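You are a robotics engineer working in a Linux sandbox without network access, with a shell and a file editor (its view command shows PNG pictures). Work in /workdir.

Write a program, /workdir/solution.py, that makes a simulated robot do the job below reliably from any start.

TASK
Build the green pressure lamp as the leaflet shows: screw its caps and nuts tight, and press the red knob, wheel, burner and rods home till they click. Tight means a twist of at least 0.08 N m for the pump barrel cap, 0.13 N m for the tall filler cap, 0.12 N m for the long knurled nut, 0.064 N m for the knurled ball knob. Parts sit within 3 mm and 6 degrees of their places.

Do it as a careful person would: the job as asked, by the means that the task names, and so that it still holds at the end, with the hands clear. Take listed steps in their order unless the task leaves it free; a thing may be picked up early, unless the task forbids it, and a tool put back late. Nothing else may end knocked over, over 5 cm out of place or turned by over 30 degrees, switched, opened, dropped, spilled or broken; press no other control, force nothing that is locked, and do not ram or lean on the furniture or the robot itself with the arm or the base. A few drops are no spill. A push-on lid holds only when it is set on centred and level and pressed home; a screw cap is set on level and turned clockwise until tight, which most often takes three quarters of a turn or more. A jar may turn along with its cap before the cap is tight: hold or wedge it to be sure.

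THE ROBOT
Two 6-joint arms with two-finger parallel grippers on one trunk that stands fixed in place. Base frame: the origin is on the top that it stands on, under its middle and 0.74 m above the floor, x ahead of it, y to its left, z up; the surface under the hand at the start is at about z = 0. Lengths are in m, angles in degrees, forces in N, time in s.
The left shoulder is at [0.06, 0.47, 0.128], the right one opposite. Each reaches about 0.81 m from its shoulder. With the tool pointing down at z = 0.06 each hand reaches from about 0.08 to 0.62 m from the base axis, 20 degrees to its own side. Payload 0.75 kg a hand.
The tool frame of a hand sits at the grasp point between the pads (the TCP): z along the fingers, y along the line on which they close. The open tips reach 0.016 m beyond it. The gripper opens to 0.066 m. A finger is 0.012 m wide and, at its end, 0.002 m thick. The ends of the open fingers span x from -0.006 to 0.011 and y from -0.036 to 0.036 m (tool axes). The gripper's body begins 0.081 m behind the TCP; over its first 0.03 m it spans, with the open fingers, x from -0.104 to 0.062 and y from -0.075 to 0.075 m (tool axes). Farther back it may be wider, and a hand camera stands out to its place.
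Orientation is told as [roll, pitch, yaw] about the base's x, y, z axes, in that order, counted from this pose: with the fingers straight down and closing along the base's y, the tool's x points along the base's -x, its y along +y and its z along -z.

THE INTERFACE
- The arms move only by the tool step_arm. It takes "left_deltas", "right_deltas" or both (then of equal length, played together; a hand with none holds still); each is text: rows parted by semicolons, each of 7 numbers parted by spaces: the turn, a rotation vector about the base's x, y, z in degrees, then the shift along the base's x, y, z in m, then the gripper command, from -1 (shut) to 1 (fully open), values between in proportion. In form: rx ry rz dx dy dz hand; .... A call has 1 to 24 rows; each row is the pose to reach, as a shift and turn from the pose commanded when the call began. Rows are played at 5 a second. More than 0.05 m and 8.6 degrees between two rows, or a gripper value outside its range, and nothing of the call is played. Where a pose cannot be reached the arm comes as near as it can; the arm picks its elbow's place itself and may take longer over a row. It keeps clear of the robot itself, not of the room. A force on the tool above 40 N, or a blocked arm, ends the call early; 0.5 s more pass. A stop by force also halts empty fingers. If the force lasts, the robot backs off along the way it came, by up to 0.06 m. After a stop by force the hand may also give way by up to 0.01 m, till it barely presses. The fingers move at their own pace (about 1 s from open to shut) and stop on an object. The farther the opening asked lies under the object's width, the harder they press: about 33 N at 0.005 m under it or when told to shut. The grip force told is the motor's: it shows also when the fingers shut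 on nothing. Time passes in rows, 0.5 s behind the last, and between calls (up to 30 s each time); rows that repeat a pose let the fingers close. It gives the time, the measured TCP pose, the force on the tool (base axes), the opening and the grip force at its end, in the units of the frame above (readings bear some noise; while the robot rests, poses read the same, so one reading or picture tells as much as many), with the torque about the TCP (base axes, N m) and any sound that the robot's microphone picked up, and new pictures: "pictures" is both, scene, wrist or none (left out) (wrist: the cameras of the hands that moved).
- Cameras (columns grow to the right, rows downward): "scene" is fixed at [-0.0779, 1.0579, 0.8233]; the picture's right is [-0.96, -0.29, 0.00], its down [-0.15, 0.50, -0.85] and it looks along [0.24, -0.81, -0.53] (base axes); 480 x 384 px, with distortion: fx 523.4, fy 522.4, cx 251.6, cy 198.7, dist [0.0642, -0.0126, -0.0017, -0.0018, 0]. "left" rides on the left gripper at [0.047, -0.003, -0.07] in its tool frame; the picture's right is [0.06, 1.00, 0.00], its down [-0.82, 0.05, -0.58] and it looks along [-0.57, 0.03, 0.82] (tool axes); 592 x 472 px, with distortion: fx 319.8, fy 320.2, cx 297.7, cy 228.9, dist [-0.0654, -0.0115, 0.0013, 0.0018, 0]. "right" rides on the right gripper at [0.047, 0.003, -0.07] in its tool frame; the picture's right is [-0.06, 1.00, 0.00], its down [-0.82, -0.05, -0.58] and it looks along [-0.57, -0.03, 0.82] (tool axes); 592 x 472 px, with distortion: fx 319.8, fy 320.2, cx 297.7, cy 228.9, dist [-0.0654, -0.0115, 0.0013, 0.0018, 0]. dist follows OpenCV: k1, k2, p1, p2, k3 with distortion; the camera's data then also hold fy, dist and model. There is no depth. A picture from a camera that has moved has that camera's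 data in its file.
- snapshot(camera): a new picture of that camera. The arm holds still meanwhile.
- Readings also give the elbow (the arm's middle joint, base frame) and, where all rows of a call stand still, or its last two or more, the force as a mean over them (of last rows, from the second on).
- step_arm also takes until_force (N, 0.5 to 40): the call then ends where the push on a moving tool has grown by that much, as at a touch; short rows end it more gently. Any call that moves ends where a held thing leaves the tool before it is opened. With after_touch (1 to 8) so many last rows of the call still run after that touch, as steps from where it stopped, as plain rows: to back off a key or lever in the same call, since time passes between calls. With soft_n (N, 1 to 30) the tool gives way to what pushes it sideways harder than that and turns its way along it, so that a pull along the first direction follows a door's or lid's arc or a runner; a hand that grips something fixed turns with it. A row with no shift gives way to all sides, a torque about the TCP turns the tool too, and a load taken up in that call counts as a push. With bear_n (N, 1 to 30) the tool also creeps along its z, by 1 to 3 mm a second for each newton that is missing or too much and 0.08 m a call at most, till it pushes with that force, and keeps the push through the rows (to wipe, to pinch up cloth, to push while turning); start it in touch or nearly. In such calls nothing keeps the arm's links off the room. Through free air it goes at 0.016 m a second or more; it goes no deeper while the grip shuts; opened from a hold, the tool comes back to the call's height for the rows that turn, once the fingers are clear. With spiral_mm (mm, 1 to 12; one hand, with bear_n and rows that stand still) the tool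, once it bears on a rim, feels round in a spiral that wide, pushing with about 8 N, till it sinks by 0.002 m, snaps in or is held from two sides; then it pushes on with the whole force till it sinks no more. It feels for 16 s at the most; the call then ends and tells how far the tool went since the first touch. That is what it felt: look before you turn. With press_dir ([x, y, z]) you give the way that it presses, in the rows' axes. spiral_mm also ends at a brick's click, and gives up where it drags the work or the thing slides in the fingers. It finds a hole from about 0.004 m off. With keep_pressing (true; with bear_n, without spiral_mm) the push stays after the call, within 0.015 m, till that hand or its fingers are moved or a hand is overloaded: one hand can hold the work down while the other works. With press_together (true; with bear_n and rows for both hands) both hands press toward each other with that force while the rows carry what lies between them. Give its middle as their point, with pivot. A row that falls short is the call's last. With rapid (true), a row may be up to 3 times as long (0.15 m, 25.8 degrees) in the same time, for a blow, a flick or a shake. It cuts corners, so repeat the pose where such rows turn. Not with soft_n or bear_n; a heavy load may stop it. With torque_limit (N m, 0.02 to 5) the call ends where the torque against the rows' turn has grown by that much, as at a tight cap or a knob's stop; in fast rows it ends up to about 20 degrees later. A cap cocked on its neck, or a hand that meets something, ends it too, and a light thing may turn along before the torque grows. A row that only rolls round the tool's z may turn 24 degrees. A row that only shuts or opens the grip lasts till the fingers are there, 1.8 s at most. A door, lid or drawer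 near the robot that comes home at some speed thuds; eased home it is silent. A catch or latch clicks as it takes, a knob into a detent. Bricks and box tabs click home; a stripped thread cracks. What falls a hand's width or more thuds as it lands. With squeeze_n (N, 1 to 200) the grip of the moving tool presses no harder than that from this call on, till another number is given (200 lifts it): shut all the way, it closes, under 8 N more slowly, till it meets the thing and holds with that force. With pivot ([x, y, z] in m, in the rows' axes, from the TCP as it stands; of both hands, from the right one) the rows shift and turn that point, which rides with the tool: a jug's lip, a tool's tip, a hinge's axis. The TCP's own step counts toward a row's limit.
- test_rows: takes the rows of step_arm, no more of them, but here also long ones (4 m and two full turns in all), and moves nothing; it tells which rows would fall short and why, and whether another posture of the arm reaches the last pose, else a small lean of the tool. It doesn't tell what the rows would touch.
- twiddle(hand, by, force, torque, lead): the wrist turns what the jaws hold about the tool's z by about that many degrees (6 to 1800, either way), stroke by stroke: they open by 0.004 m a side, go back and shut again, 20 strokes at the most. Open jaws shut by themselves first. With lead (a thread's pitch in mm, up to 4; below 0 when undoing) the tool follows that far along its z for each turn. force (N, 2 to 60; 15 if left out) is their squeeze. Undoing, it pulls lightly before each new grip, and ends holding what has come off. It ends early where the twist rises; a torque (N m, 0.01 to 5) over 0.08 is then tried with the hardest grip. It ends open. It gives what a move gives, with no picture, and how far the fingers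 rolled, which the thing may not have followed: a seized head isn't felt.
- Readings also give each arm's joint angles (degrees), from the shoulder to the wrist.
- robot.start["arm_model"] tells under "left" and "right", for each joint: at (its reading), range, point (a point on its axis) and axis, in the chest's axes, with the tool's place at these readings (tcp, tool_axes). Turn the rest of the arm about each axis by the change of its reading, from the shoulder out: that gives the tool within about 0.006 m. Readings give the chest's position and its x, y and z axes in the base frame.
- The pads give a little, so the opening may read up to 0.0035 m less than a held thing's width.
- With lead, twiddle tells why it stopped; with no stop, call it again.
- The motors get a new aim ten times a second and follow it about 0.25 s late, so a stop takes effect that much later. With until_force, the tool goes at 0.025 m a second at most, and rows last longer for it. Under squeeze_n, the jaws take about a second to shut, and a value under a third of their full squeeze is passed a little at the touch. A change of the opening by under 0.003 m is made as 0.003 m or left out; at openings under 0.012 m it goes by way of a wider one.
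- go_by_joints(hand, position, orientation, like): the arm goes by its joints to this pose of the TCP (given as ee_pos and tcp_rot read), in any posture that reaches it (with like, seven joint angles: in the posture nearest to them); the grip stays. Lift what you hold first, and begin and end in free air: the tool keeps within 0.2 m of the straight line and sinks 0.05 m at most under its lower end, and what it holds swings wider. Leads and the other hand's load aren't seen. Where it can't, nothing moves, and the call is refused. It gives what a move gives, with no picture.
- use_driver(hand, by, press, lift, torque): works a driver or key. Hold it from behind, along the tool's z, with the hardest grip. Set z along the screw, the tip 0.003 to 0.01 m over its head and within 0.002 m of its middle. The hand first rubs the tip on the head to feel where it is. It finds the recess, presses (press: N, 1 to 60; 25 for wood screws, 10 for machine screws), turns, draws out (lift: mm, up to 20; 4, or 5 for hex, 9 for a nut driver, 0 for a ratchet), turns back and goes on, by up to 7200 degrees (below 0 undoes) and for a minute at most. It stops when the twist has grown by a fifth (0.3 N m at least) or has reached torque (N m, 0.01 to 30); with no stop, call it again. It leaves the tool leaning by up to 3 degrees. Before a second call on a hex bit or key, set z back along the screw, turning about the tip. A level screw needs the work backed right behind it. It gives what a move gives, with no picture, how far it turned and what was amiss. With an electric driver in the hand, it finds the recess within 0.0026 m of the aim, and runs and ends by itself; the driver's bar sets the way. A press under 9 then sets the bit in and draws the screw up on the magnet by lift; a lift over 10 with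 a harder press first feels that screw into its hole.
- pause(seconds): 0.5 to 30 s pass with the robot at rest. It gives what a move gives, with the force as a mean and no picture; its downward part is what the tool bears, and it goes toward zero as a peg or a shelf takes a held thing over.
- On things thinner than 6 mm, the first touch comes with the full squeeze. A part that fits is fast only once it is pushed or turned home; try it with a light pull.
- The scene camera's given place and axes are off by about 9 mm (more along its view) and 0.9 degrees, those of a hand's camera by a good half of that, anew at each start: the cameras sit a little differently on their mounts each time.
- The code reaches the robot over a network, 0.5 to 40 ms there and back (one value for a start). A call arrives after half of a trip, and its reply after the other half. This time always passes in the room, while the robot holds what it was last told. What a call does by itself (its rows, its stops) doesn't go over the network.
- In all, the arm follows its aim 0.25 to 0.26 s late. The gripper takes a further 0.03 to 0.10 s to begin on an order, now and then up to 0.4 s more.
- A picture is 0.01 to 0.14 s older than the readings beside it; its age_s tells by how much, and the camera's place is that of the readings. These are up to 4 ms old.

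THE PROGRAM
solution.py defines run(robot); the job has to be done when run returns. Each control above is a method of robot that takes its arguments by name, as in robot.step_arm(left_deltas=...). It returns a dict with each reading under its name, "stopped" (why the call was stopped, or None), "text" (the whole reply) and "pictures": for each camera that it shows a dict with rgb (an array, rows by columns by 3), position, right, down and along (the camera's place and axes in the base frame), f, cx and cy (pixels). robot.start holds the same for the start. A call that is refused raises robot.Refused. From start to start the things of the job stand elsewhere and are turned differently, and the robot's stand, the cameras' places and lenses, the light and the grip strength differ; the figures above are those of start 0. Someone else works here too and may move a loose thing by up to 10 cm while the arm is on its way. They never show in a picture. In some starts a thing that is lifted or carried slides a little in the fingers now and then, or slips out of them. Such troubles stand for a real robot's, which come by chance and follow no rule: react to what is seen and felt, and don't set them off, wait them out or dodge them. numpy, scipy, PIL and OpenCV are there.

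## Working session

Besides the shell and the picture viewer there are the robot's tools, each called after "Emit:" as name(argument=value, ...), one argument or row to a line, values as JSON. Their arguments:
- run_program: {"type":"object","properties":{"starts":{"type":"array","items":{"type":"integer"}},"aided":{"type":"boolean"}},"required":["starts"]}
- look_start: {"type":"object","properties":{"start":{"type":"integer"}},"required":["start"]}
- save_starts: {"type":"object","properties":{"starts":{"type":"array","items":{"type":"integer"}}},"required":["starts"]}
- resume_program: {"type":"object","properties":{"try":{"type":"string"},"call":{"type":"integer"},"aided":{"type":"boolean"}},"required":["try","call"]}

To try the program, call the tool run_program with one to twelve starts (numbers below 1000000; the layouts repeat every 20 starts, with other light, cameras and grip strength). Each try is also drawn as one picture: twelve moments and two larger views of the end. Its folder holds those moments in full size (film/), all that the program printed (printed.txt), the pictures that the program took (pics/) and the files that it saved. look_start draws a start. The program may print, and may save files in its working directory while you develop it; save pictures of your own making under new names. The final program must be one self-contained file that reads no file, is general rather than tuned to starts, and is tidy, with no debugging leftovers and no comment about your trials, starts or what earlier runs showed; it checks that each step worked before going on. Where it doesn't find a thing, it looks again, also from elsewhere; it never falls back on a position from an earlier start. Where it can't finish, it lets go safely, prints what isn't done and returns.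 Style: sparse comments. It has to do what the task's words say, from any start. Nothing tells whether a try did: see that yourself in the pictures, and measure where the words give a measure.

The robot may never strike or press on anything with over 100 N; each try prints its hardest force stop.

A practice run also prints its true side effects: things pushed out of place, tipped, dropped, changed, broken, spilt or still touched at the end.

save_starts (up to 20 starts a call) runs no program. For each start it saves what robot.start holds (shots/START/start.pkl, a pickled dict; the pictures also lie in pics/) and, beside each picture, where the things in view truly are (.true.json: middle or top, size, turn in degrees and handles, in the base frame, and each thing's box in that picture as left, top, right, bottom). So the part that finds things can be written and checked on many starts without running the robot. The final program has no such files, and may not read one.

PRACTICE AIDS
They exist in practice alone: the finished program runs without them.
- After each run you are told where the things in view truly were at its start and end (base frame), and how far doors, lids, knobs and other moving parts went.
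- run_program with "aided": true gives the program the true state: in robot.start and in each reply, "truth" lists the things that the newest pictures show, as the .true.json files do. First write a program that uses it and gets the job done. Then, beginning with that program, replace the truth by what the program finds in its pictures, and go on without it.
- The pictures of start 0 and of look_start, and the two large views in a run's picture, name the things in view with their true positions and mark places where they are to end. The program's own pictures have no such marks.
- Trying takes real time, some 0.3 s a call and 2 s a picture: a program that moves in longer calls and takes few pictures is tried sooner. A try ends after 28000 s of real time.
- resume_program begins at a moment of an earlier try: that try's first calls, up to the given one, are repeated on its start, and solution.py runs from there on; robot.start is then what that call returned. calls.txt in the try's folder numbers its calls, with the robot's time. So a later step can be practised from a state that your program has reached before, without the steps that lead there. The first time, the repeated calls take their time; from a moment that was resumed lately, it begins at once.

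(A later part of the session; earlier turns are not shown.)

```bash
cd /workdir/dev; wc -l *.py
```

```text
    43 armfit.py
    17 armfit2.py
    56 ba.py
    25 ba2.py
    10 build.py
    23 col.py
    23 col2.py
    19 crops.py
    47 dbg.py
    58 exp1.py
    33 exp2.py
    13 exp3.py
    54 fing0.py
    16 fing1.py
    27 fric.py
    23 kin.py
    42 lib0.py
    48 measure.py
    51 models0.py
    74 off.py
   101 p0_head.py
   117 p1_shapes.py
    94 p2_models.py
   183 p3_view.py
   213 p4_arm.py
   155 p5_world.py
   161 p6_find.py
   162 p7_plan.py
    50 p8_survey.py
    27 reg.py
    87 sfm.py
     9 sheet.py
    12 t_find.py
    16 t_lock.py
    27 t_plan.py
    22 t_reg.py
    14 t_reg2.py
     6 v1.py
     6 v2.py
    13 v3.py
  2177 total
```

```bash
cd /workdir/dev; cat p0_head.py p1_shapes.py p2_models.py; cat params.json
```

```text
"""Builds the green pressure lamp with two arms, guided by their hand cameras."""
import copy
import itertools

import cv2
import numpy as np
from scipy.linalg import block_diag
from scipy.sparse.csgraph import dijkstra
from scipy.spatial import ConvexHull, cKDTree
from scipy.spatial.transform import Rotation

cv2.setNumThreads(1)
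MM = 1e-3
DEG = np.pi / 180
X, Y, Z = np.eye(3)
norm = np.linalg.norm


class Trouble(Exception):
    """A step went wrong; it may be tried again."""


# ---------------------------------------------------------------- poses (4 x 4, metres and radians)

def rot(v):
    return cv2.Rodrigues(np.asarray(v, float))[0]


def rotvec(R):
    return Rotation.from_matrix(R).as_rotvec()


def frame(t=(0, 0, 0), R=None):
    T = np.eye(4)
    T[:3, 3] = t
    if R is not None:
        T[:3, :3] = R
    return T


def spot(x, y, z, yaw=0.0):
    """A level pose, from millimetres and degrees."""
    return frame(np.array([x, y, z]) * MM, rot(Z * yaw * DEG))


def inv(T):
    return frame(-T[:3, :3].T @ T[:3, 3], T[:3, :3].T)


def apply(T, P):
    return np.asarray(P) @ T[:3, :3].T + T[:3, 3]


def nudge(T, d):
    """T shifted by d[:3] and turned about its own origin by d[3:], in the outer axes."""
    return frame(T[:3, 3] + d[:3], rot(d[3:]) @ T[:3, :3])


def gap(A, B):
    """The nudge that takes B to A."""
    return np.r_[A[:3, 3] - B[:3, 3], rotvec(A[:3, :3] @ B[:3, :3].T)]


def shifted(T, v):
    return frame(T[:3, 3] + v, T[:3, :3])


def unit(v):
    return v / np.maximum(norm(v, axis=-1, keepdims=True), 1e-12)


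def heading(angle):
    return np.array([np.cos(angle), np.sin(angle), 0.0])


def swing(a, b):
    """The shortest rotation from direction a to direction b."""
    c = np.cross(a, b)
    return rot(unit(c) * np.arctan2(norm(c), a @ b))


def wrap(a, period=2 * np.pi):
    return (a + period / 2) % period - period / 2


def lever(p):
    """Turns a nudge about the point p into the same nudge about the origin."""
    L = np.eye(6)
    L[:3, 3:] = np.cross(np.eye(3), p)
    return L


def carry(T):
    """Turns a nudge in the frame T, about its origin, into one in the outer frame."""
    return lever(T[:3, 3]) @ np.kron(np.eye(2), T[:3, :3])


def spread(shift, turn):
    """A covariance, from deviations in millimetres and degrees."""
    return np.diag(np.r_[np.ones(3) * shift * MM, np.ones(3) * turn * DEG] ** 2)


# ---------------------------------------------------------------- shapes (given in millimetres)

GREY, WOOD, BLOCK, GREEN, BRASS, DARK, RED, STEEL, WHITE, GLASS, HOLE, FINGER, MATT, ANY = range(14)


class Lathe:
    """A surface of revolution. A third number in a (radius, height) pair sets the stuff from there on."""

    def __init__(self, stuff, profile, at=(0, 0, 0), axis=Z, holes=()):
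        self.stuff = np.array([(stuff := p[2] if len(p) > 2 else stuff) for p in profile])
        self.r, self.z = np.array([p[:2] for p in profile], float).T * MM
        self.T = frame(np.array(at) * MM, swing(Z, unit(np.array(axis, float))))
        self.holes = np.array(holes, float).reshape(-1, 3) * MM
        self.dr, self.dz = np.diff(self.r), np.diff(self.z)
        bend = np.abs(wrap(np.diff(np.arctan2(self.dz, self.dr))))
        sharp = np.r_[True, (bend > 40 * DEG) | (np.diff(self.stuff[:-1]) != 0), True]
        self.rims = np.flatnonzero(sharp & (self.r > 0.5 * MM))
        self.folds = np.flatnonzero(~sharp)
        self.middle = apply(self.T, Z * (self.z.min() + self.z.max()) / 2)
        self.size = np.hypot(self.r.max(), np.ptp(self.z) / 2)

    def points(self, tags):
        k, a = tags.T
        r, z = (np.interp(k, np.arange(len(v)), v) for v in (self.r, self.z))
        return apply(self.T, np.c_[r * np.cos(a), r * np.sin(a), z])

    def cloud(self, pitch):
        rings = [k + j / n for k, length in enumerate(np.hypot(self.dr, self.dz))
                 for n in [int(length / pitch + 0.999)] for j in range(n)] + [len(self.dr)]
        counts = 1 + (6.3 * np.interp(rings, np.arange(len(self.r)), self.r) / pitch + 0.5).astype(int)
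        return self.points(np.array([(k, 2 * np.pi * j / n) for k, n in zip(rings, counts) for j in range(n)]))

    def edges(self, eye, pitch):
        """Tags and tangents of points on the rims and on the outline as seen from eye."""
        eye = apply(inv(self.T), eye)
        far, toward = np.hypot(eye[0], eye[1]) + 1e-9, np.arctan2(eye[1], eye[0])
        flat = np.abs(self.dz) < 1e-9
        graze = (self.r[:-1] * self.dz + (eye[2] - self.z[:-1]) * self.dr) / (far * np.where(flat, 1e-12, self.dz))
        graze = np.arccos(np.clip(graze, -1, 1))
        tags, ways = [np.zeros((0, 2))], [np.zeros((0, 3))]
        for k in (*self.rims, *self.folds):
            a = np.linspace(-np.pi, np.pi, max(10, int(6.3 * self.r[k] / pitch)), endpoint=False)
            if k in self.folds:
                facing = [(np.abs(a) < graze[j]) == (self.dz[j] > -1e-9) for j in (k - 1, k)]
                a = a[facing[0] != facing[1]]
            a = a + toward
            tags.append(np.c_[np.full(len(a), k), a])
            ways.append(np.c_[-np.sin(a), np.cos(a), 0 * a])
        for k in np.flatnonzero((graze > 0) & (graze < np.pi)):
            n = int(np.hypot(self.dr[k], self.dz[k]) / pitch + 0.6)
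            for a in (toward - graze[k], toward + graze[k]):
                tags.append(np.c_[k + (np.arange(n) + 0.5) / max(n, 1), np.full(n, a)])
                ways.append(np.tile(unit(self.dr[k] * heading(a) + self.dz[k] * Z), (n, 1)))
        return np.vstack(tags), np.vstack(ways) @ self.T[:3, :3].T

    def hit(self, eye, rays):
        o, d = apply(inv(self.T), eye), rays @ self.T[:3, :3]
        flat = np.abs(self.dz) < 1e-9
        slope = self.dr / np.where(flat, 1, self.dz)
        r0, dz = self.r[:-1] + slope * (o[2] - self.z[:-1]), d[:, 2:]
        across, ahead = 1 - dz ** 2, d[:, :2] @ o[:2, None]
        a, b = across - (slope * dz) ** 2, ahead - r0 * slope * dz
        with np.errstate(all='ignore'):
            root = np.sqrt(b * b - a * (o[:2] @ o[:2] - r0 ** 2))
            t = np.where(flat, (self.z[:-1] - o[2]) / dz, np.stack([(-b - root) / a, (-b + root) / a]))
            r = np.sqrt(o[:2] @ o[:2] + 2 * t * ahead + t * t * across)
            s = np.where(flat, (r - self.r[:-1]) / self.dr, (o[2] + t * dz - self.z[:-1]) / self.dz)
            t = np.where((s >= 0) & (s <= 1) & (t > 0), t, np.inf)
            for x, y, radius in self.holes:
                t[np.hypot(o[0] + t * d[:, :1] - x, o[1] + t * d[:, 1:2] - y) < radius] = np.inf
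        t = t.min(0)
        return t.min(1), self.stuff[t.argmin(1)]


class Hull:
    """A convex solid."""

    def __init__(self, stuff, corners):
        self.stuff, self.corners = np.array([stuff]), np.array(corners, float) * MM
        hull = ConvexHull(self.corners)
        planes, self.planes = hull.equations, np.unique(hull.equations.round(6), axis=0)
        self.lines = np.array([np.delete(hull.simplices[i], k) for i, k in np.ndindex(hull.neighbors.shape)
                               if i < hull.neighbors[i, k]
                               and planes[i, :3] @ planes[hull.neighbors[i, k], :3] < 0.95])
        self.middle = (self.corners.min(0) + self.corners.max(0)) / 2
        self.size = norm(self.corners - self.middle, axis=1).max()

    def points(self, tags):
        a, b = (self.corners[tags[:, k].astype(int)] for k in (0, 1))
        return a + (b - a) * tags[:, 2:]

    def cloud(self, pitch):
        return np.vstack([self.corners, self.points(self.edges(None, pitch)[0])])

    def edges(self, eye, pitch):
        way = self.corners[self.lines[:, 1]] - self.corners[self.lines[:, 0]]
        n = np.clip(norm(way, axis=1) / pitch, 1, 70).astype(int)
        along = np.concatenate([(np.arange(k) + 0.5) / k for k in n])
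        return np.c_[np.repeat(self.lines, n, 0), along], np.repeat(unit(way), n, 0)

    def hit(self, eye, rays):
        rate = rays @ self.planes[:, :3].T + 1e-12
        t = -(self.planes[:, :3] @ eye + self.planes[:, 3]) / rate
        enter, leave = np.where(rate < 0, t, 0).max(1), np.where(rate > 0, t, np.inf).min(1)
        return np.where((enter < leave) & (enter > 0), enter, np.inf), np.repeat(self.stuff, len(rays))


def box(stuff, x, y, z0, z1, length, width, yaw=0.0):
    corners = itertools.product((-length / 2, length / 2), (-width / 2, width / 2), (z0, z1))
    return Hull(stuff, np.array(list(corners)) @ rot(Z * yaw * DEG).T + [x, y, 0])


def holder(x, y, radius, side=32.0, top=26.0):
    """A wooden block with a socket in it."""
    return [box(BLOCK, x, y, 12, top, side, side), Lathe(ANY, [(radius, top + 0.05), (0, top + 0.05)], (x, y, 0))]



# ---------------------------------------------------------------- the kit
# The board's frame: z = 0 on the table, the tank's seat at x = y = 0. A part's frame sits at its foot.

BOARD_TOP = 12.0
BOSSES = [(sx * $bo_d, sy * $bo_d) for sx, sy in ((1, -1), (-1, -1), (1, 1), (-1, 1))]
ROD_RACK = [(4, 385), (-29, 340), (-62, 385), (-95, 340)]
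BURNER_RACK, STRAINER_RACK, PEG = (-5, -170), (-10, -375), (-85, -130)


def tube(outer, inner, top, x, y):
    return Lathe(BRASS, [(outer, 56), (outer, top), (inner, top, HOLE), (0, top)], (x, y, 0))


def can(stuff, radius, height, hole=0.0):
    return [Lathe(stuff, [(0, 0), (radius, 0), (radius, height), *[(hole, height, HOLE)] * (hole > 0), (0, height)])]


def bore(stuff, radius, height, x, y):
    return Lathe(stuff, [(radius, height), (radius, 0)], (x, y, 0))


SHAPES = {
    'board': [box(WOOD, $bx, 0, 11.5, BOARD_TOP, $bl, $bw),
              *holder(*BURNER_RACK, $bb_r), *holder(-10, -255, $gb_r), *holder(-10, -315, $pb_r),
              *holder(*STRAINER_RACK, $sb_r), *[shape for at in ROD_RACK for shape in holder(*at, $rb_r)],
              Lathe(BLOCK, [($peg_r, 12), ($peg_r, $peg_z), (0, $peg_z)], (*PEG, 0)),
              *[box(BLOCK, *$cl_d * heading(a * DEG)[:2], 12, $cl_z, $cl_w, $cl_l, a) for a in (0, $cl_a, -$cl_a)],
              *[box(BLOCK, 110, 330 + side * $rail_y, 12, 22, $rail_l, $rail_w) for side in (-1, 1)]],
    'tank': [Lathe(GREEN, [($tR, 0), ($tR, $tz1), ($tR2, $tz2), ($tR3, $tz3), ($sR, $tz4), ($sR, $sz), (0, $sz)]),
             tube($ct_R, $ct_r, $ct_z, 0, 0), tube($st_R, $st_r, $st_z, -27, 0),
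             tube($fn_R, $fn_r, $fn_z, 0, 58), tube($pn_R, $pn_r, $pn_z, 0, -58),
             Lathe(BRASS, [($v_R, 56), ($v_R, $v_z), ($v_r, $v_z, STEEL), ($v_r, $v_z2), (0, $v_z2)], (-58, 0, 0))],
    'plunger': [Lathe(ANY, [(0, 0), ($pg_R, 0), ($pg_R, $pg_c), ($pg_r, $pg_c, STEEL), ($pg_r, $pg_z0, BRASS),
                            ($pg_F, $pg_z0), ($pg_F, $pg_z1), ($pg_r, $pg_z1, STEEL), ($pg_r, $pg_h), (0, $pg_h)])],
    'pump cap': can(BRASS, $pc_R, $pc_h, $pc_r),
    'knob': can(RED, $rk_R, $rk_h),
    'strainer': [Lathe(BRASS, [(0, 0), ($sn_b, 0), ($sn_b, $sn_z), ($sn_R, $sn_z), ($sn_R, $sn_h),
                               ($sn_r, $sn_h, ANY), (0, $sn_h)])],
    'wheel': can(DARK, $wh_R, $wh_h),
    'filler cap': can(BRASS, $fc_R, $fc_h),
    'collar': [Lathe(ANY, [($co_r, 0), ($co_R, 0), ($co_R, $co_h, STEEL), ($co_r, $co_h, ANY), ($co_r, 0)])],
    'plate': [Lathe(MATT, [($pl_c, 0), ($pl_R, 0), ($pl_R, $pl_t), ($pl_Ro, $pl_t), ($pl_Ro, $pl_h), ($pl_Ri, $pl_h),
                            ($pl_Ri, $pl_t), ($pl_c, $pl_t), ($pl_c, 0)], holes=[(-27, 0, $pl_s)]),
              bore(MATT, $pl_s, $pl_t, -27, 0),
              *[Lathe(MATT, [($bo_R, $pl_t), ($bo_R, $bo_h), ($bo_r, $bo_h, ANY), (0, $bo_h)], (*at, 0))
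                for at in BOSSES]],
    'baffle': [Lathe(BRASS, [($bf_Ri, 0), ($bf_R, 0), ($bf_R, $bf_t), ($bf_Ro, $bf_z2), ($bf_Ro, $bf_h),
                             ($bf_Ri, $bf_h), ($bf_Ri, 0)], holes=[(-27, 0, $bf_s)]),
               bore(BRASS, $bf_s, $bf_z3, -27, 0)],
    'generator': [Lathe(BRASS, [(0, 0), ($ge_r, 0), ($ge_r, $ge_z0), ($ge_R, $ge_z0), ($ge_R, $ge_z1), ($ge_r, $ge_z1),
                                ($ge_r, $ge_z2), ($ge_t, $ge_h), (0, $ge_h)])],
    'nut': [Lathe(BRASS, [(0, 0, HOLE), ($nu_b, 0, BRASS), ($nu_R, 0), ($nu_R, $nu_h), ($nu_r, $nu_h, HOLE), (0, $nu_h)])],
    'burner': [Lathe(BRASS, [(0, 0), ($bu_r0, 0), ($bu_r0, $bu_z0), ($bu_R, $bu_z0), ($bu_R, $bu_z1), ($bu_r, $bu_z1),
                             ($bu_r, $bu_zb + 2)]),
               Lathe(STEEL, [($bu_sr, $bu_zt - 2), ($bu_sr, $bu_h), (0, $bu_h)]),
               box(BRASS, $bu_x, 0, $bu_zb, $bu_zt, $bu_l, $bu_w),
               Lathe(BRASS, [(0, -$bu_cy), ($bu_cr, -$bu_cy), ($bu_cr, $bu_cy), (0, $bu_cy)], (0, 0, $bu_cz), Y),
               Lathe(BRASS, [(0, $bu_sz), ($bu_sR, $bu_sz), ($bu_sR, $bu_zb + 1)], (-27, 0, 0)),
               *[Lathe(WHITE, [(0, $bu_m0), (5.5, $bu_m0), ($bu_mr, $bu_m0 + 6), ($bu_mr, $bu_m1 - 6),
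                               ($bu_cr, $bu_m1 + 2, BRASS), ($bu_cr, $bu_cz)], (0, side * $bu_cy, 0)) for side in (-1, 1)]],
    'rod': [Lathe(STEEL, [(0, 0), ($ro_r, 0), ($ro_r, $ro_z0), ($ro_R, $ro_z0), ($ro_R, $ro_z1), ($ro_r2, $ro_z1),
                          ($ro_r2, $ro_z2), ($ro_t, $ro_h), (0, $ro_h)])],
    'globe': [Lathe(GLASS, [($gl_r, 0), ($gl_R, 0), ($gl_R, $gl_h), ($gl_r, $gl_h), ($gl_r, 0)])],
    'ring': [Lathe(MATT, [($rg_Ri, 0), ($rg_R, 0), ($rg_R, $rg_t), ($rg_Ro, $rg_t), ($rg_Ro, $rg_h), ($rg_Ri, $rg_h),
                           ($rg_Ri, 0)], holes=[(*at, $rg_r) for at in BOSSES]),
             *[bore(MATT, $rg_r, $rg_t, *at) for at in BOSSES]],
    'hood': [Lathe(GREEN, [(0, $hd_z0), ($hd_R, $hd_z0), ($hd_R, $hd_z1), ($hd_r1, $hd_z2), ($hd_r1, $hd_z3),
                           ($hd_r2, $hd_z3), ($hd_r2, $hd_z4), ($hd_r3, $hd_h), ($hd_r, $hd_h, HOLE), (0, $hd_h)])],
    'ball': [Lathe(BRASS, [(0, 0), ($ba_R, 0), ($ba_R, $ba_z), ($ba_r, $ba_h), (0, $ba_h)])],
}
PARTS = ('plunger', 'pump cap', 'knob', 'strainer', 'wheel', 'filler cap', 'collar', 'plate', 'baffle', 'generator',
         'nut', 'burner', 'rod 1', 'rod 2', 'rod 3', 'rod 4', 'globe', 'ring', 'hood', 'ball')
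LARGE = ('collar', 'plate', 'baffle', 'burner', 'globe', 'ring', 'hood')
HOMES = {'plate': spot(110, 175, 22), 'ring': spot(110, 330, 22), 'baffle': spot(-55, 262, 22),
         'generator': spot(-10, -255, 16), 'plunger': spot(-10, -315, 12), 'strainer': spot(*STRAINER_RACK, 14),
         'burner': spot(*BURNER_RACK, 15), **{f'rod {k + 1}': spot(*at, 12) for k, at in enumerate(ROD_RACK)}}
ZONES = {'collar': ((-140, 110), (30, 220)), 'globe': ((60, -240), (180, -20)), 'hood': ((60, -400), (180, -280)),
         'burner': ((-70, -215), (40, -105)),
         **dict.fromkeys(('pump cap', 'knob', 'strainer', 'wheel', 'filler cap', 'nut', 'ball'), ((-235, -410), (120, 20)))}


def finger(side):
    """One finger in the tool's axes, as if shut: its blade, and the shoulder and carriage behind that."""
    blade = [($f_xf, $f_y0, $f_z), ($f_xb, $f_y0, $f_z), ($f_xf, $f_t, $f_z), ($f_xb, $f_t, $f_z),
             ($f_xf2, $f_yb, -40), ($f_xf2, $f_yo, -40), ($f_xb2, $f_yb, -40), ($f_xb2, $f_yo, -40)]
    shoulder = itertools.product((-24, $f_sx), (7, $f_sy), ($f_sz, -82))
    return [Hull(FINGER, np.array(blade) * [1, side, 1]), Hull(FINGER, np.array(list(shoulder)) * [1, side, 1])]


FINGERS = {side: finger(side) for side in (-1, 1)}
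HAND = [box(FINGER, 0, 0, -112, -80, 50, 152), box(FINGER, -64, 0, -150, -80, 82, 50),
        box(FINGER, 44, 0, -98, -66, 38, 26), box(FINGER, 0, 0, -235, -112, 66, 66)]
{
"ba_R": 12.24,
"ba_h": 21.88,
"ba_r": 8.17,
"ba_z": 16.42,
"bb_r": 6.3,
"bf_R": 36.85,
"bf_Ri": 9.57,
"bf_Ro": 12.87,
"bf_h": 10.57,
"bf_s": 6.69,
"bf_t": 1.13,
"bf_z2": 2.77,
"bf_z3": 2.42,
"bl": 318.68,
"bo_R": 6.11,
"bo_d": 42.03,
"bo_h": 12.75,
"bo_r": 2.94,
"bu_R": 8.08,
"bu_cr": 4.06,
"bu_cy": 27.12,
"bu_cz": 88.67,
"bu_h": 156.29,
"bu_l": 39.58,
"bu_m0": 47.42,
"bu_m1": 74.2,
"bu_mr": 9.71,
"bu_r": 5.74,
"bu_r0": 5.0,
"bu_sR": 7.3,
"bu_sr": 3.0,
"bu_sz": 69,
"bu_w": 15.9,
"bu_x": -15.04,
"bu_z0": 10.98,
"bu_z1": 14.23,
"bu_zb": 79.05,
"bu_zt": 90.97,
"bw": 819.02,
"bx": 29.61,
"cl_a": 120,
"cl_d": 85.96,
"cl_l": 33.15,
"cl_w": 14.31,
"cl_z": 23.37,
"co_R": 40.09,
"co_h": 45.76,
"co_r": 38.2,
"ct_R": 8.79,
"ct_r": 5.94,
"ct_z": 123.12,
"f_t": 0.65,
"f_xb": -1.6,
"f_xb2": -21.43,
"f_xf": 8.68,
"f_xf2": 20.17,
"f_y0": -0.05,
"f_yb": 5.54,
"f_yo": 24.15,
"fc_R": 14.49,
"fc_h": 21.15,
"fn_R": 11.17,
"fn_r": 8.11,
"fn_z": 79.73,
"gb_r": 3.4,
"ge_R": 5.25,
"ge_h": 81.92,
"ge_r": 2.85,
"ge_t": 1.22,
"ge_z0": 11.59,
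"ge_z1": 12.86,
"ge_z2": 76.84,
"gl_R": 49.07,
"gl_h": 99.25,
"gl_r": 46.51,
"hd_R": 65.42,
"hd_h": 52.93,
"hd_r": 3.89,
"hd_r1": 25.38,
"hd_r2": 28.96,
"hd_r3": 8.44,
"hd_z0": 8,
"hd_z1": 8.6,
"hd_z2": 27,
"hd_z3": 47.6,
"hd_z4": 48.3,
"nu_R": 10.3,
"nu_b": 6.0,
"nu_h": 30.0,
"nu_r": 3.3,
"pb_r": 8.04,
"pc_R": 13.5,
"pc_h": 14.12,
"pc_r": 3.5,
"peg_r": 5.43,
"peg_z": 22.28,
"pg_F": 7.24,
"pg_R": 7.5,
"pg_c": 7.0,
"pg_h": 64.61,
"pg_r": 2.96,
"pg_z0": 32.95,
"pg_z1": 36.15,
"pl_R": 66.97,
"pl_Ri": 50.7,
"pl_Ro": 52.96,
"pl_c": 9.74,
"pl_h": 8.45,
"pl_s": 6.65,
"pl_t": 2.45,
"pn_R": 9.93,
"pn_r": 7.4,
"pn_z": 75.98,
"rail_l": 127.11,
"rail_w": 4.24,
"rail_y": 25.99,
"rb_r": 3.7,
"rg_R": 66.94,
"rg_Ri": 50.79,
"rg_Ro": 52.88,
"rg_h": 9.79,
"rg_r": 3.3,
"rg_t": 2.71,
"rk_R": 9.79,
"rk_h": 14.53,
"ro_R": 5.26,
"ro_h": 93.79,
"ro_r": 2.96,
"ro_r2": 2.33,
"ro_t": 0.85,
"ro_z0": 81.8,
"ro_z1": 84.8,
"ro_z2": 90.86,
"sR": 33.99,
"sb_r": 8.05,
"sn_R": 10.45,
"sn_b": 7.28,
"sn_h": 20.1,
"sn_r": 7.38,
"sn_z": 13.01,
"st_R": 5.77,
"st_r": 3.09,
"st_z": 126.01,
"sz": 68.66,
"tR": 78.1,
"tR2": 77.22,
"tR3": 75.61,
"tz1": 52,
"tz2": 57.58,
"tz3": 60.59,
"tz4": 61.2,
"v_R": 7.46,
"v_r": 3.31,
"v_z": 76.02,
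"v_z2": 83.98,
"wh_R": 14.14,
"wh_h": 12.79,
"f_z": 15.29,
"f_sx": 24.5,
"f_sy": 28,
"f_sz": -41
}
```

```bash
cd /workdir/dev; cat p3_view.py p4_arm.py
```

```text
# ---------------------------------------------------------------- pictures

class Thing:
    """A rigid body. Its pose is kept in the frame of what carries it: the board, a part or a hand."""

    def __init__(self, name, shapes, local=None, parent=None):
        self.name, self.shapes, self.parent, self.slot = name, shapes, parent, None
        self.local, self.firm = np.eye(4) if local is None else local, True
        self.middles = np.array([s.middle for s in shapes])
        self.sizes = np.array([s.size for s in shapes])
        self.cloud = np.vstack([s.cloud(5 * MM) for s in shapes])
        self.outline = self.cloud[np.unique(np.round(self.cloud / (9 * MM)), axis=0, return_index=True)[1]]

    @property
    def T(self):
        return self.local if self.parent is None else self.parent.T @ self.local

    def at(self, T):
        """A copy that stands free at the pose T."""
        twin = copy.copy(self)
        twin.local, twin.parent, twin.slot = T, None, None
        return twin

    def state(self):
        return self.local

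    def correct(self, state, d):
        self.local = nudge(state, d)

    def sway(self, n):
        """How the thing moves in the board's frame as the filter's n numbers change."""
        A = np.zeros((6, n)) if self.parent is None else self.parent.sway(n)
        if self.slot is not None:
            A[:, self.slot] = carry(np.eye(4) if self.parent is None else self.parent.T) @ lever(self.local[:3, 3])
        return A


def cast(things, eye, rays, through=(GLASS,)):
    """Distance, stuff and owner of what each ray meets first."""
    depth, stuff, owner = np.full(len(rays), np.inf), np.full(len(rays), GREY), np.full(len(rays), -1)
    for i, thing in enumerate(things):
        T = thing.T
        o, d = apply(inv(T), eye), rays @ T[:3, :3]
        to = thing.middles - o
        along = to @ d.T
        near = ((to * to).sum(1) - thing.sizes ** 2)[:, None] < along * np.maximum(along, 0)
        for shape, mask in zip(thing.shapes, near):
            k = np.flatnonzero(mask)
            if len(k) and shape.stuff[0] not in through:
                t, m = shape.hit(o, d[k])
                front = t < depth[k]
                depth[k[front]], stuff[k[front]], owner[k[front]] = t[front], m[front], i
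    return depth, stuff, owner


def ramp(value, no, yes):
    return np.clip((value - no) * (2 / (yes - no)) - 1, -1, 1)


def evidence(stuff, tone):
    """From -1 to 1, how well tones (light, red and blue, against those of the board) suit the stuff."""
    light, red, blue = np.moveaxis(tone, -1, 0)
    if stuff == GREEN:
        return ramp(red, -0.25, -0.42)
    if stuff == BRASS:
        return np.minimum(ramp(blue, -0.1, -0.27), ramp(red, -0.75, -0.5))
    if stuff == RED:
        return ramp(red, 0.3, 0.55)
    if stuff in (DARK, FINGER):
        return np.minimum.reduce([ramp(light, -0.45, -0.75), ramp(blue, 0.03, 0.18), ramp(np.abs(red), 0.5, 0.35)])
    if stuff == WHITE:
        return np.minimum(ramp(light, -0.3, 0), ramp(blue, 0.1, 0.27))
    if stuff == MATT:
        return np.minimum(ramp(light, -1.1, -0.8), ramp(blue, 0.08, 0.24))
    if stuff == HOLE:
        return ramp(light, -0.7, -1.3)
    return np.zeros_like(light)


class View:
    """One picture. Points in it are given in ideal pixels: undistorted, from the optical axis."""

    def __init__(self, picture, T, wood):
        self.T = T
        self.f, self.fy = picture['f'], picture.get('fy', picture['f'])
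        self.centre = picture['cx'], picture['cy']
        self.dist = np.array(picture.get('dist', np.zeros(5)), float).tolist()
        self.rgb = cv2.GaussianBlur(np.asarray(picture['rgb'], np.float32), (0, 0), 0.6)
        self.wood = np.zeros(3, np.float32)
        tones = self.tones(self.rgb[::4, ::4]).reshape(-1, 3)
        tones = tones[(np.abs(tones - wood) < (0.5, 0.12, 0.13)).all(1)]
        self.wood = np.float32(wood) if len(tones) < 500 else np.median(tones, 0)

    def tones(self, rgb):
        return np.log(rgb + 6) @ np.float32([[1 / 3, 1, 0], [1 / 3, -1, -1], [1 / 3, 0, 1]]) - self.wood

    def pixels(self, uv):
        x, y = (np.asarray(uv[..., k] / self.f, np.float32).clip(-1.3, 1.3) for k in (0, 1))
        k1, k2, p1, p2, k3 = self.dist
        s = x * x + y * y
        radial = 1 + s * (k1 + s * (k2 + s * k3))
        return (self.centre[0] + self.f * (x * radial + 2 * p1 * x * y + p2 * (s + 2 * x * x)),
                self.centre[1] + self.fy * (y * radial + 2 * p2 * x * y + p1 * (s + 2 * y * y)))

    def sample(self, image, uv):
        return cv2.remap(image, *self.pixels(uv), cv2.INTER_LINEAR, borderMode=cv2.BORDER_REPLICATE)

    def within(self, uv, margin=4):
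        u, v = self.pixels(uv)
        h, w = self.rgb.shape[:2]
        return (u > margin) & (u < w - 1 - margin) & (v > margin) & (v < h - 1 - margin)

    def project(self, P):
        c = (P - self.T[:3, 3]) @ self.T[:3, :3]
        return self.f * c[..., :2] / np.maximum(c[..., 2:], 1e-4)

    def rays(self, uv):
        return unit(np.c_[uv, np.full(len(uv), self.f)]) @ self.T[:3, :3].T

    def slopes(self, P):
        """How the pixels of the points change as the points move: (n, 2, 3)."""
        c = (P - self.T[:3, 3]) @ self.T[:3, :3]
        J = np.zeros((len(P), 2, 3))
        J[:, 0, 0] = J[:, 1, 1] = 1
        J[:, :, 2] = -c[:, :2] / c[:, 2:]
        return self.f / c[:, 2, None, None] * J @ self.T[:3, :3].T


class Edges:
    """The points of the things' edges that a view should show, with the stuff on their two sides."""

    def __init__(self, view, things, scene, step=5.0, whole=False):
        eye = view.T[:3, 3]
        P, ways, owner, kind = [np.zeros((0, 3))], [np.zeros((0, 3))], [[]], [[]]
        self.source = []
        for i, thing in enumerate(things):
            T = thing.T
            local, to = apply(inv(T), eye), apply(T, thing.middles) - eye
            far = norm(to, axis=1)
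            for shape, d, ahead in zip(thing.shapes, far, to @ view.T[:3, 2]):
                if whole or ahead + shape.size > 0.6 * (d - shape.size):
                    tags, way = shape.edges(local, step * max(d, 0.06) / view.f)
                    self.source.append((thing, shape, tags))
                    P.append(apply(T, shape.points(tags)))
                    ways.append(way @ T[:3, :3].T)
                    owner.append(np.full(len(tags), i))
                    kind.append(np.full(len(tags), shape.stuff[0]))
        P, ways, owner, kind = np.vstack(P), np.vstack(ways), np.concatenate(owner), np.concatenate(kind)
        k = np.flatnonzero((whole | view.within(view.project(P))) & ((P - eye) @ view.T[:3, 2] > 0.02))
        k = k[cast(scene, eye, unit(P[k] - eye))[0] > norm(P[k] - eye, axis=1) - 0.8 * MM]
        uv, tangent = view.project(P[k]), unit(np.einsum('nij,nj->ni', view.slopes(P[k]), ways[k]))
        normal = tangent[:, ::-1] * [1, -1]
        depth, stuff, _ = (v.reshape(2, -1) for v in cast(scene, eye, view.rays(np.r_[uv - 1.6 * normal, uv + 1.6 * normal])))
        keep = ((stuff == FINGER).any(0) == (kind[k] == FINGER)) & (stuff != FINGER).any(0)
        self.index = k[keep]
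        self.P, self.owner = P[self.index], owner[self.index].astype(int)
        self.uv, self.normal, self.stuff = uv[keep], normal[keep], stuff[:, keep]
        self.push = np.einsum('ni,nij->nj', self.normal, view.slopes(self.P))


OPPONENT = np.array([[0.33, 0.34, 0.33], [1.1, -1.1, 0], [0.5, 0.5, -1.0]], np.float32)


def crossings(view, edges, reach, count=3):
    """Offsets along the normals at which the picture has edges, and how well each suits."""
    s = np.arange(-reach - 2, reach + 3.0)
    rgb = view.sample(view.rgb, edges.uv[:, None] + s[:, None] * edges.normal[:, None])
    line, tones = rgb @ OPPONENT.T, view.tones(rgb)
    step = norm(line[:, 2:] - line[:, :-2], axis=2)
    a, b, c = step[:, :-2], step[:, 1:-1], step[:, 2:]
    contrast = b / (line[:, :-4, 0] + line[:, 4:, 0] + 80)
    merit = ((b >= a) & (b > c)) * contrast ** 2 / (contrast ** 2 + 0.06 ** 2)
    for stuff in set(edges.stuff.ravel()) & {GREEN, BRASS, RED, DARK, FINGER, MATT}:
        for own, other, near, far in ((0, 1, np.s_[:-4], np.s_[4:]), (1, 0, np.s_[4:], np.s_[:-4])):
            k = np.flatnonzero(edges.stuff[own] == stuff)
            suits = evidence(stuff, tones[k])
            alone = np.isin(edges.stuff[other, k], (GREY, WOOD))[:, None]
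            merit[k] *= (1 + 0.75 * np.minimum(suits[:, near], 0)) * (1 - 0.5 * alone * np.maximum(suits[:, far], 0))
    offset = s[2:-2] + 0.5 * (a - c) / np.minimum(a - 2 * b + c, -1e-6)
    best = np.argsort(-merit * (1 - 0.5 * np.abs(s[2:-2]) / reach), 1)[:, :count]
    merit = np.take_along_axis(merit, best, 1)
    return np.where(merit > 0, np.take_along_axis(offset, best, 1), 0), merit


# ---------------------------------------------------------------- arms (in axes at the shoulder)

UPPER, KINK, FORE, TOOL = np.hypot(0.0595, 0.3), np.arctan2(0.0595, 0.3), 0.3, 0.1998
LIMITS = np.array([(-150, -45, 30, -140, 18, -168), (150, 66, 168, 140, 121, 168)]) * DEG
OPEN = 0.066


def spins(axis, a):
    K = np.cross(np.eye(3), axis)
    return np.eye(3) + np.sin(a)[..., None, None] * K + (1 - np.cos(a))[..., None, None] * (K @ K)


def frames(t, R):
    T = np.zeros(np.broadcast_shapes(t.shape[:-1], R.shape[:-2]) + (4, 4))
    T[..., :3, :3], T[..., :3, 3], T[..., 3, 3] = R, t, 1
    return T


def chain(Q):
    """The tool's poses at the joint angles Q, with the joints' points and axes."""
    R, p, points, axes = np.eye(3), np.zeros(Q.shape[:-1] + (3,)), [], []
    links = [(0, 0, 0), (0.0595, 0, 0.3), (0, 0, FORE), (0, 0, 0), (0, 0, 0), (0, 0, TOOL)]
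    for j, (axis, link) in enumerate(zip((Z, Y, Y, Z, Y, Z), links)):
        R = R @ spins(axis, Q[..., j])
        points.append(p)
        axes.append(R @ axis)
        p = p + R @ link
    return frames(p, R), np.stack(points, -2), np.stack(axes, -2)


def jacobian(q):
    T, points, axes = chain(q)
    return T, np.c_[np.cross(axes, T[:3, 3] - points), axes].T


def angles(T):
    """The joint angles for tool poses, elbow up and wrist bent down; NaN out of reach."""
    w = T[..., :3, 3] - TOOL * T[..., :3, 2]
    far, slope = norm(w, axis=-1), np.arctan2(np.hypot(w[..., 0], w[..., 1]), w[..., 2])
    with np.errstate(invalid='ignore'):
        upper = slope - np.arccos((UPPER ** 2 + far ** 2 - FORE ** 2) / (2 * UPPER * far)) - KINK
        fore = slope + np.arccos((FORE ** 2 + far ** 2 - UPPER ** 2) / (2 * FORE * far))
    waist = np.arctan2(w[..., 1], w[..., 0])
    M = spins(Y, -fore) @ spins(Z, -waist) @ T[..., :3, :3]
    return np.stack([waist, upper, fore - upper, np.arctan2(M[..., 1, 2], M[..., 0, 2]),
                     np.arccos(M[..., 2, 2].clip(-1, 1)), np.arctan2(M[..., 2, 1], -M[..., 2, 0])], -1)


def loads(Q):
    """The lever of the hand's weight about each joint."""
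    T, points, axes = chain(Q)
    return -np.cross(axes, (T[..., :3, 3] - 0.11 * T[..., :3, 2])[..., None, :] - points)[..., 2]


def read_pose(position, rpy):
    return frame(position, Rotation.from_euler('xyz', rpy, degrees=True).as_matrix() @ np.diag([-1.0, 1, -1]))


class Arm:
    """One arm: its readings, what has been learnt of their errors, and its commands."""

    BASE, ZERO, SAG, MOUNT, DRIFT = (slice(k, k + 6) for k in range(0, 30, 6))
    WANDER = spread(0.35, 0.1)
    UNKNOWN = block_diag(spread([6, 3, 2], 0.4), np.diag([0.1, 0.8, 0.8, 3, 3, 3.5]) ** 2 * DEG ** 2,
                         np.diag([0.01, 0.6, 1.2, 2, 2, 0.01]) ** 2 * DEG ** 2, spread([6, 6, 9], 0.6), WANDER)

    def __init__(self, world, side, start):
        self.world, self.side, self.slot = world, side, None
        self.shoulder = np.array(start['arm_model'][side]['point'][1]) + np.round(start['chest position'], 3)
        self.signs = np.array([-1, 1, 1, -1, 1, -1]) if side == 'left' else np.ones(6)
        self.errors, self.wood = np.zeros(30), (4.78, 0.235, -0.415)
        self.q = self.other = None
        self.hand, self.held, self.squeeze = 1.0, None, 200
        self.slack, self.bias = np.zeros(6), np.zeros(6)
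        self.friction = np.array([(0, 0, 0.14, 0), (0, -2.7, 0.3, 1.8), (-0.35, 0, 0.5, 0),
                                  (0, -3, 0.13, 0), (-0.1, 0, 0.22, 0), (0, 0, 0.2, 0)]) * DEG
        self.doubt = np.array([np.diag([0.1, 0.3, 0.08, 0.3]), np.diag([0.3, 1, 0.3, 0.7]), np.diag([0.4, 0.5, 0.2, 0.3]),
                               *[np.diag([0.1, 1, 0.08, 0.3])] * 3]) ** 2 * DEG ** 2
        self.fingers = [Thing('finger', FINGERS[k], parent=self) for k in (-1, 1)]
        self.read(start)
        self.command = chain(self.q + self.lag(self.q)[0])[0]
        camera = start['pictures'][side]
        self.mount = inv(read_pose(start[side + '_ee_pos'], start[side + '_tcp_rot'])) @ frame(
            camera['position'], np.array([camera['right'], camera['down'], camera['along']]).T)
        self.mount[:3, :3] = rot(rotvec(self.mount[:3, :3]))

    def read(self, reply):
        q = np.array(reply[self.side + '_joint angles'])[[0, 1, 3, 4, 5, 6]] * self.signs * DEG
        self.reading = shifted(read_pose(reply[self.side + '_ee_pos'], reply[self.side + '_tcp_rot']), -self.shoulder)
        T, J = jacobian(q)
        weight = np.r_[np.full(3, 1 / (0.07 * MM)), np.full(3, 1 / (0.04 * DEG))]
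        J, e = J * weight[:, None], gap(self.reading, T) * weight
        q = q + np.linalg.solve(J.T @ J + np.eye(6) / (0.04 * DEG) ** 2, J.T @ e)
        self.travel = 0 if self.q is None else norm(q - self.q)
        self.q, self.opening = q, reply[self.side + '_opening']
        self.force, self.moment = (np.array(reply[self.side + key]) for key in ('_force', '_moment'))
        for thing, k in zip(self.fingers, (-1, 1)):
            thing.local = frame(k * Y * self.opening / 2)
        self.correct(self.errors, 0)

    def state(self):
        return self.errors

    def correct(self, state, d):
        self.errors = e = state + d
        self.base = nudge(frame(self.shoulder), e[self.BASE])
        self.load = loads(self.q)
        T, self.J = jacobian(self.q + e[self.ZERO] + e[self.SAG] * self.load)
        self.T = nudge(self.base @ T, e[self.DRIFT])

    def sway(self, n):
        A, L = np.zeros((6, n)), lever(self.T[:3, 3])
        J = L @ np.kron(np.eye(2), self.base[:3, :3]) @ self.J
        A[:, self.slot] = np.c_[lever(self.base[:3, 3]), J, J * self.load, np.zeros((6, 6)), L]
        return A

    def camera(self):
        return self.T @ nudge(self.mount, self.errors[self.MOUNT])

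    def camera_sway(self, n):
        A = self.sway(n)
        A[:, self.slot][:, self.MOUNT] = carry(self.T) @ lever(self.mount[:3, 3])
        return A

    def posed(self, Q):
        """The tool's true poses and the joints' points at the readings Q."""
        T, points, _ = chain(Q + self.errors[self.ZERO] + self.errors[self.SAG] * loads(Q))
        return self.base @ T, apply(self.base, points)

    def solve(self, T):
        """The readings at which the tool truly has the poses T."""
        drift = self.errors[self.DRIFT]
        Q = angles(inv(self.base) @ frames(T[..., :3, 3] - drift[:3], rot(-drift[3:]) @ T[..., :3, :3]))
        Q = Q - self.errors[self.ZERO]
        return Q - self.errors[self.SAG] * loads(Q - self.errors[self.SAG] * loads(Q))

    def lag(self, Q):
        """How far the joints hang behind their command, and how far friction holds them either way."""
        g = loads(Q)
        a, b, c, d = self.friction.T
        return a + b * g, np.maximum(c + d * np.abs(g), 0.05 * DEG)

    def learn(self, ways):
        lead = angles(self.command) - self.q
        for j in np.flatnonzero(ways):
            h = np.array([1, self.load[j], ways[j], ways[j] * abs(self.load[j])])
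            gain = self.doubt[j] @ h / (h @ self.doubt[j] @ h + (0.25 * DEG) ** 2)
            self.friction[j] += gain * np.clip(lead[j] - h @ self.friction[j], -0.7 * DEG, 0.7 * DEG)
            self.doubt[j] -= np.outer(gain, h @ self.doubt[j])

    def send(self, poses, hands=None, **options):
        """Commands the poses, one a row."""
        hands = [self.hand] * len(poses) if hands is None else hands
        steps = [gap(T, self.command) for T in poses]
        rows = ['%.3f %.3f %.3f %.5f %.5f %.5f %.4f' % (*d[3:] / DEG, *d[:3], hand) for d, hand in zip(steps, hands)]
        reply = self.world.call('step_arm', **{self.side + '_deltas': '; '.join(rows)}, **options)
        self.command = self.reading if 'measured one' in reply['text'] else poses[-1]
        self.hand = hands[-1]
        return reply

    def follow(self, Q, stride=30 * MM, hand=None, **options):
        """Follows a joint path that begins where the arm is, leading each joint by its lag."""
        T = chain(Q)[0]
        turn = np.arccos(np.clip((np.einsum('nij,nij->n', T[1:, :3, :3], T[:-1, :3, :3]) - 1) / 2, -1, 1))
        cost = np.maximum(norm(np.diff(T[:, :3, 3], axis=0), axis=1) / stride, turn / (6.5 * DEG))
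        cost = np.r_[0, np.cumsum(np.maximum(cost, np.abs(np.diff(Q, axis=0)).max(1) / (9 * DEG)))]
        n = max(1, int(np.ceil(cost[-1])))
        marks = np.linspace(0, cost[-1], n + 1)
        if n > 2:
            marks = np.r_[0, marks[1] / 3, marks[1:-1], marks[-1] - marks[1] / 3, marks[-1]]
        Q = np.array([np.interp(marks, cost, column) for column in Q.T]).T
        middle, play = self.lag(Q)
        slack, stuck, run, aims = self.slack.copy(), Q[0].copy(), np.zeros(6), []
        bias = angles(self.command) - self.q - middle[0] - slack * play[0]
        for k in range(1, len(Q)):
            moved = np.abs(Q[k] - stuck) > 0.04 * DEG
            way = np.where(moved, np.sign(Q[k] - stuck), slack)
            run = np.where(way == slack, run, 0) + (Q[k] - stuck) * moved
            slack, stuck = way, np.where(moved, Q[k], stuck)
            aims.append(Q[k] + middle[k] + slack * play[k] + bias * np.exp(-(norm(Q[k] - Q[0]) / 0.25) ** 2))
        poses = list(chain(np.array(aims))[0])
        self.hand = self.hand if hand is None else hand
        reply = None
        for k in range(0, len(poses), 20):
            reply = self.send(self.split(poses[k:k + 20]), **options)
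            if reply['stopped']:
                self.slack = np.zeros(6)
                return reply
        self.slack = slack
        if norm(Q[-1] - Q[0]) > 0.25:
            self.learn(np.where(np.abs(run) > 1.5 * DEG, slack, 0))
        return reply

    def split(self, poses):
        """Puts in rows wherever a step would be too long."""
        out, last = [], self.command
        for T in poses:
            d = gap(T, last)
            n = int(max(norm(d[:3]) / 0.049, norm(d[3:]) / (8.5 * DEG))) + 1
            out += [nudge(last, d * (k + 1) / n) for k in range(n)]
            last = T
        return out

    def anchor(self):
        """Makes the commanded pose known, by giving one outright."""
        q = self.q + self.lag(self.q)[0]
        T = shifted(chain(q)[0], self.shoulder)
        rpy = Rotation.from_matrix(T[:3, :3] @ np.diag([-1.0, 1, -1])).as_euler('xyz', degrees=True)
        self.world.call('go_by_joints', hand=self.side, position=T[:3, 3].tolist(), orientation=rpy.tolist(),
                        like=np.insert(q * self.signs / DEG, 2, 0).tolist())
        self.command, self.slack = chain(q)[0], np.zeros(6)
```

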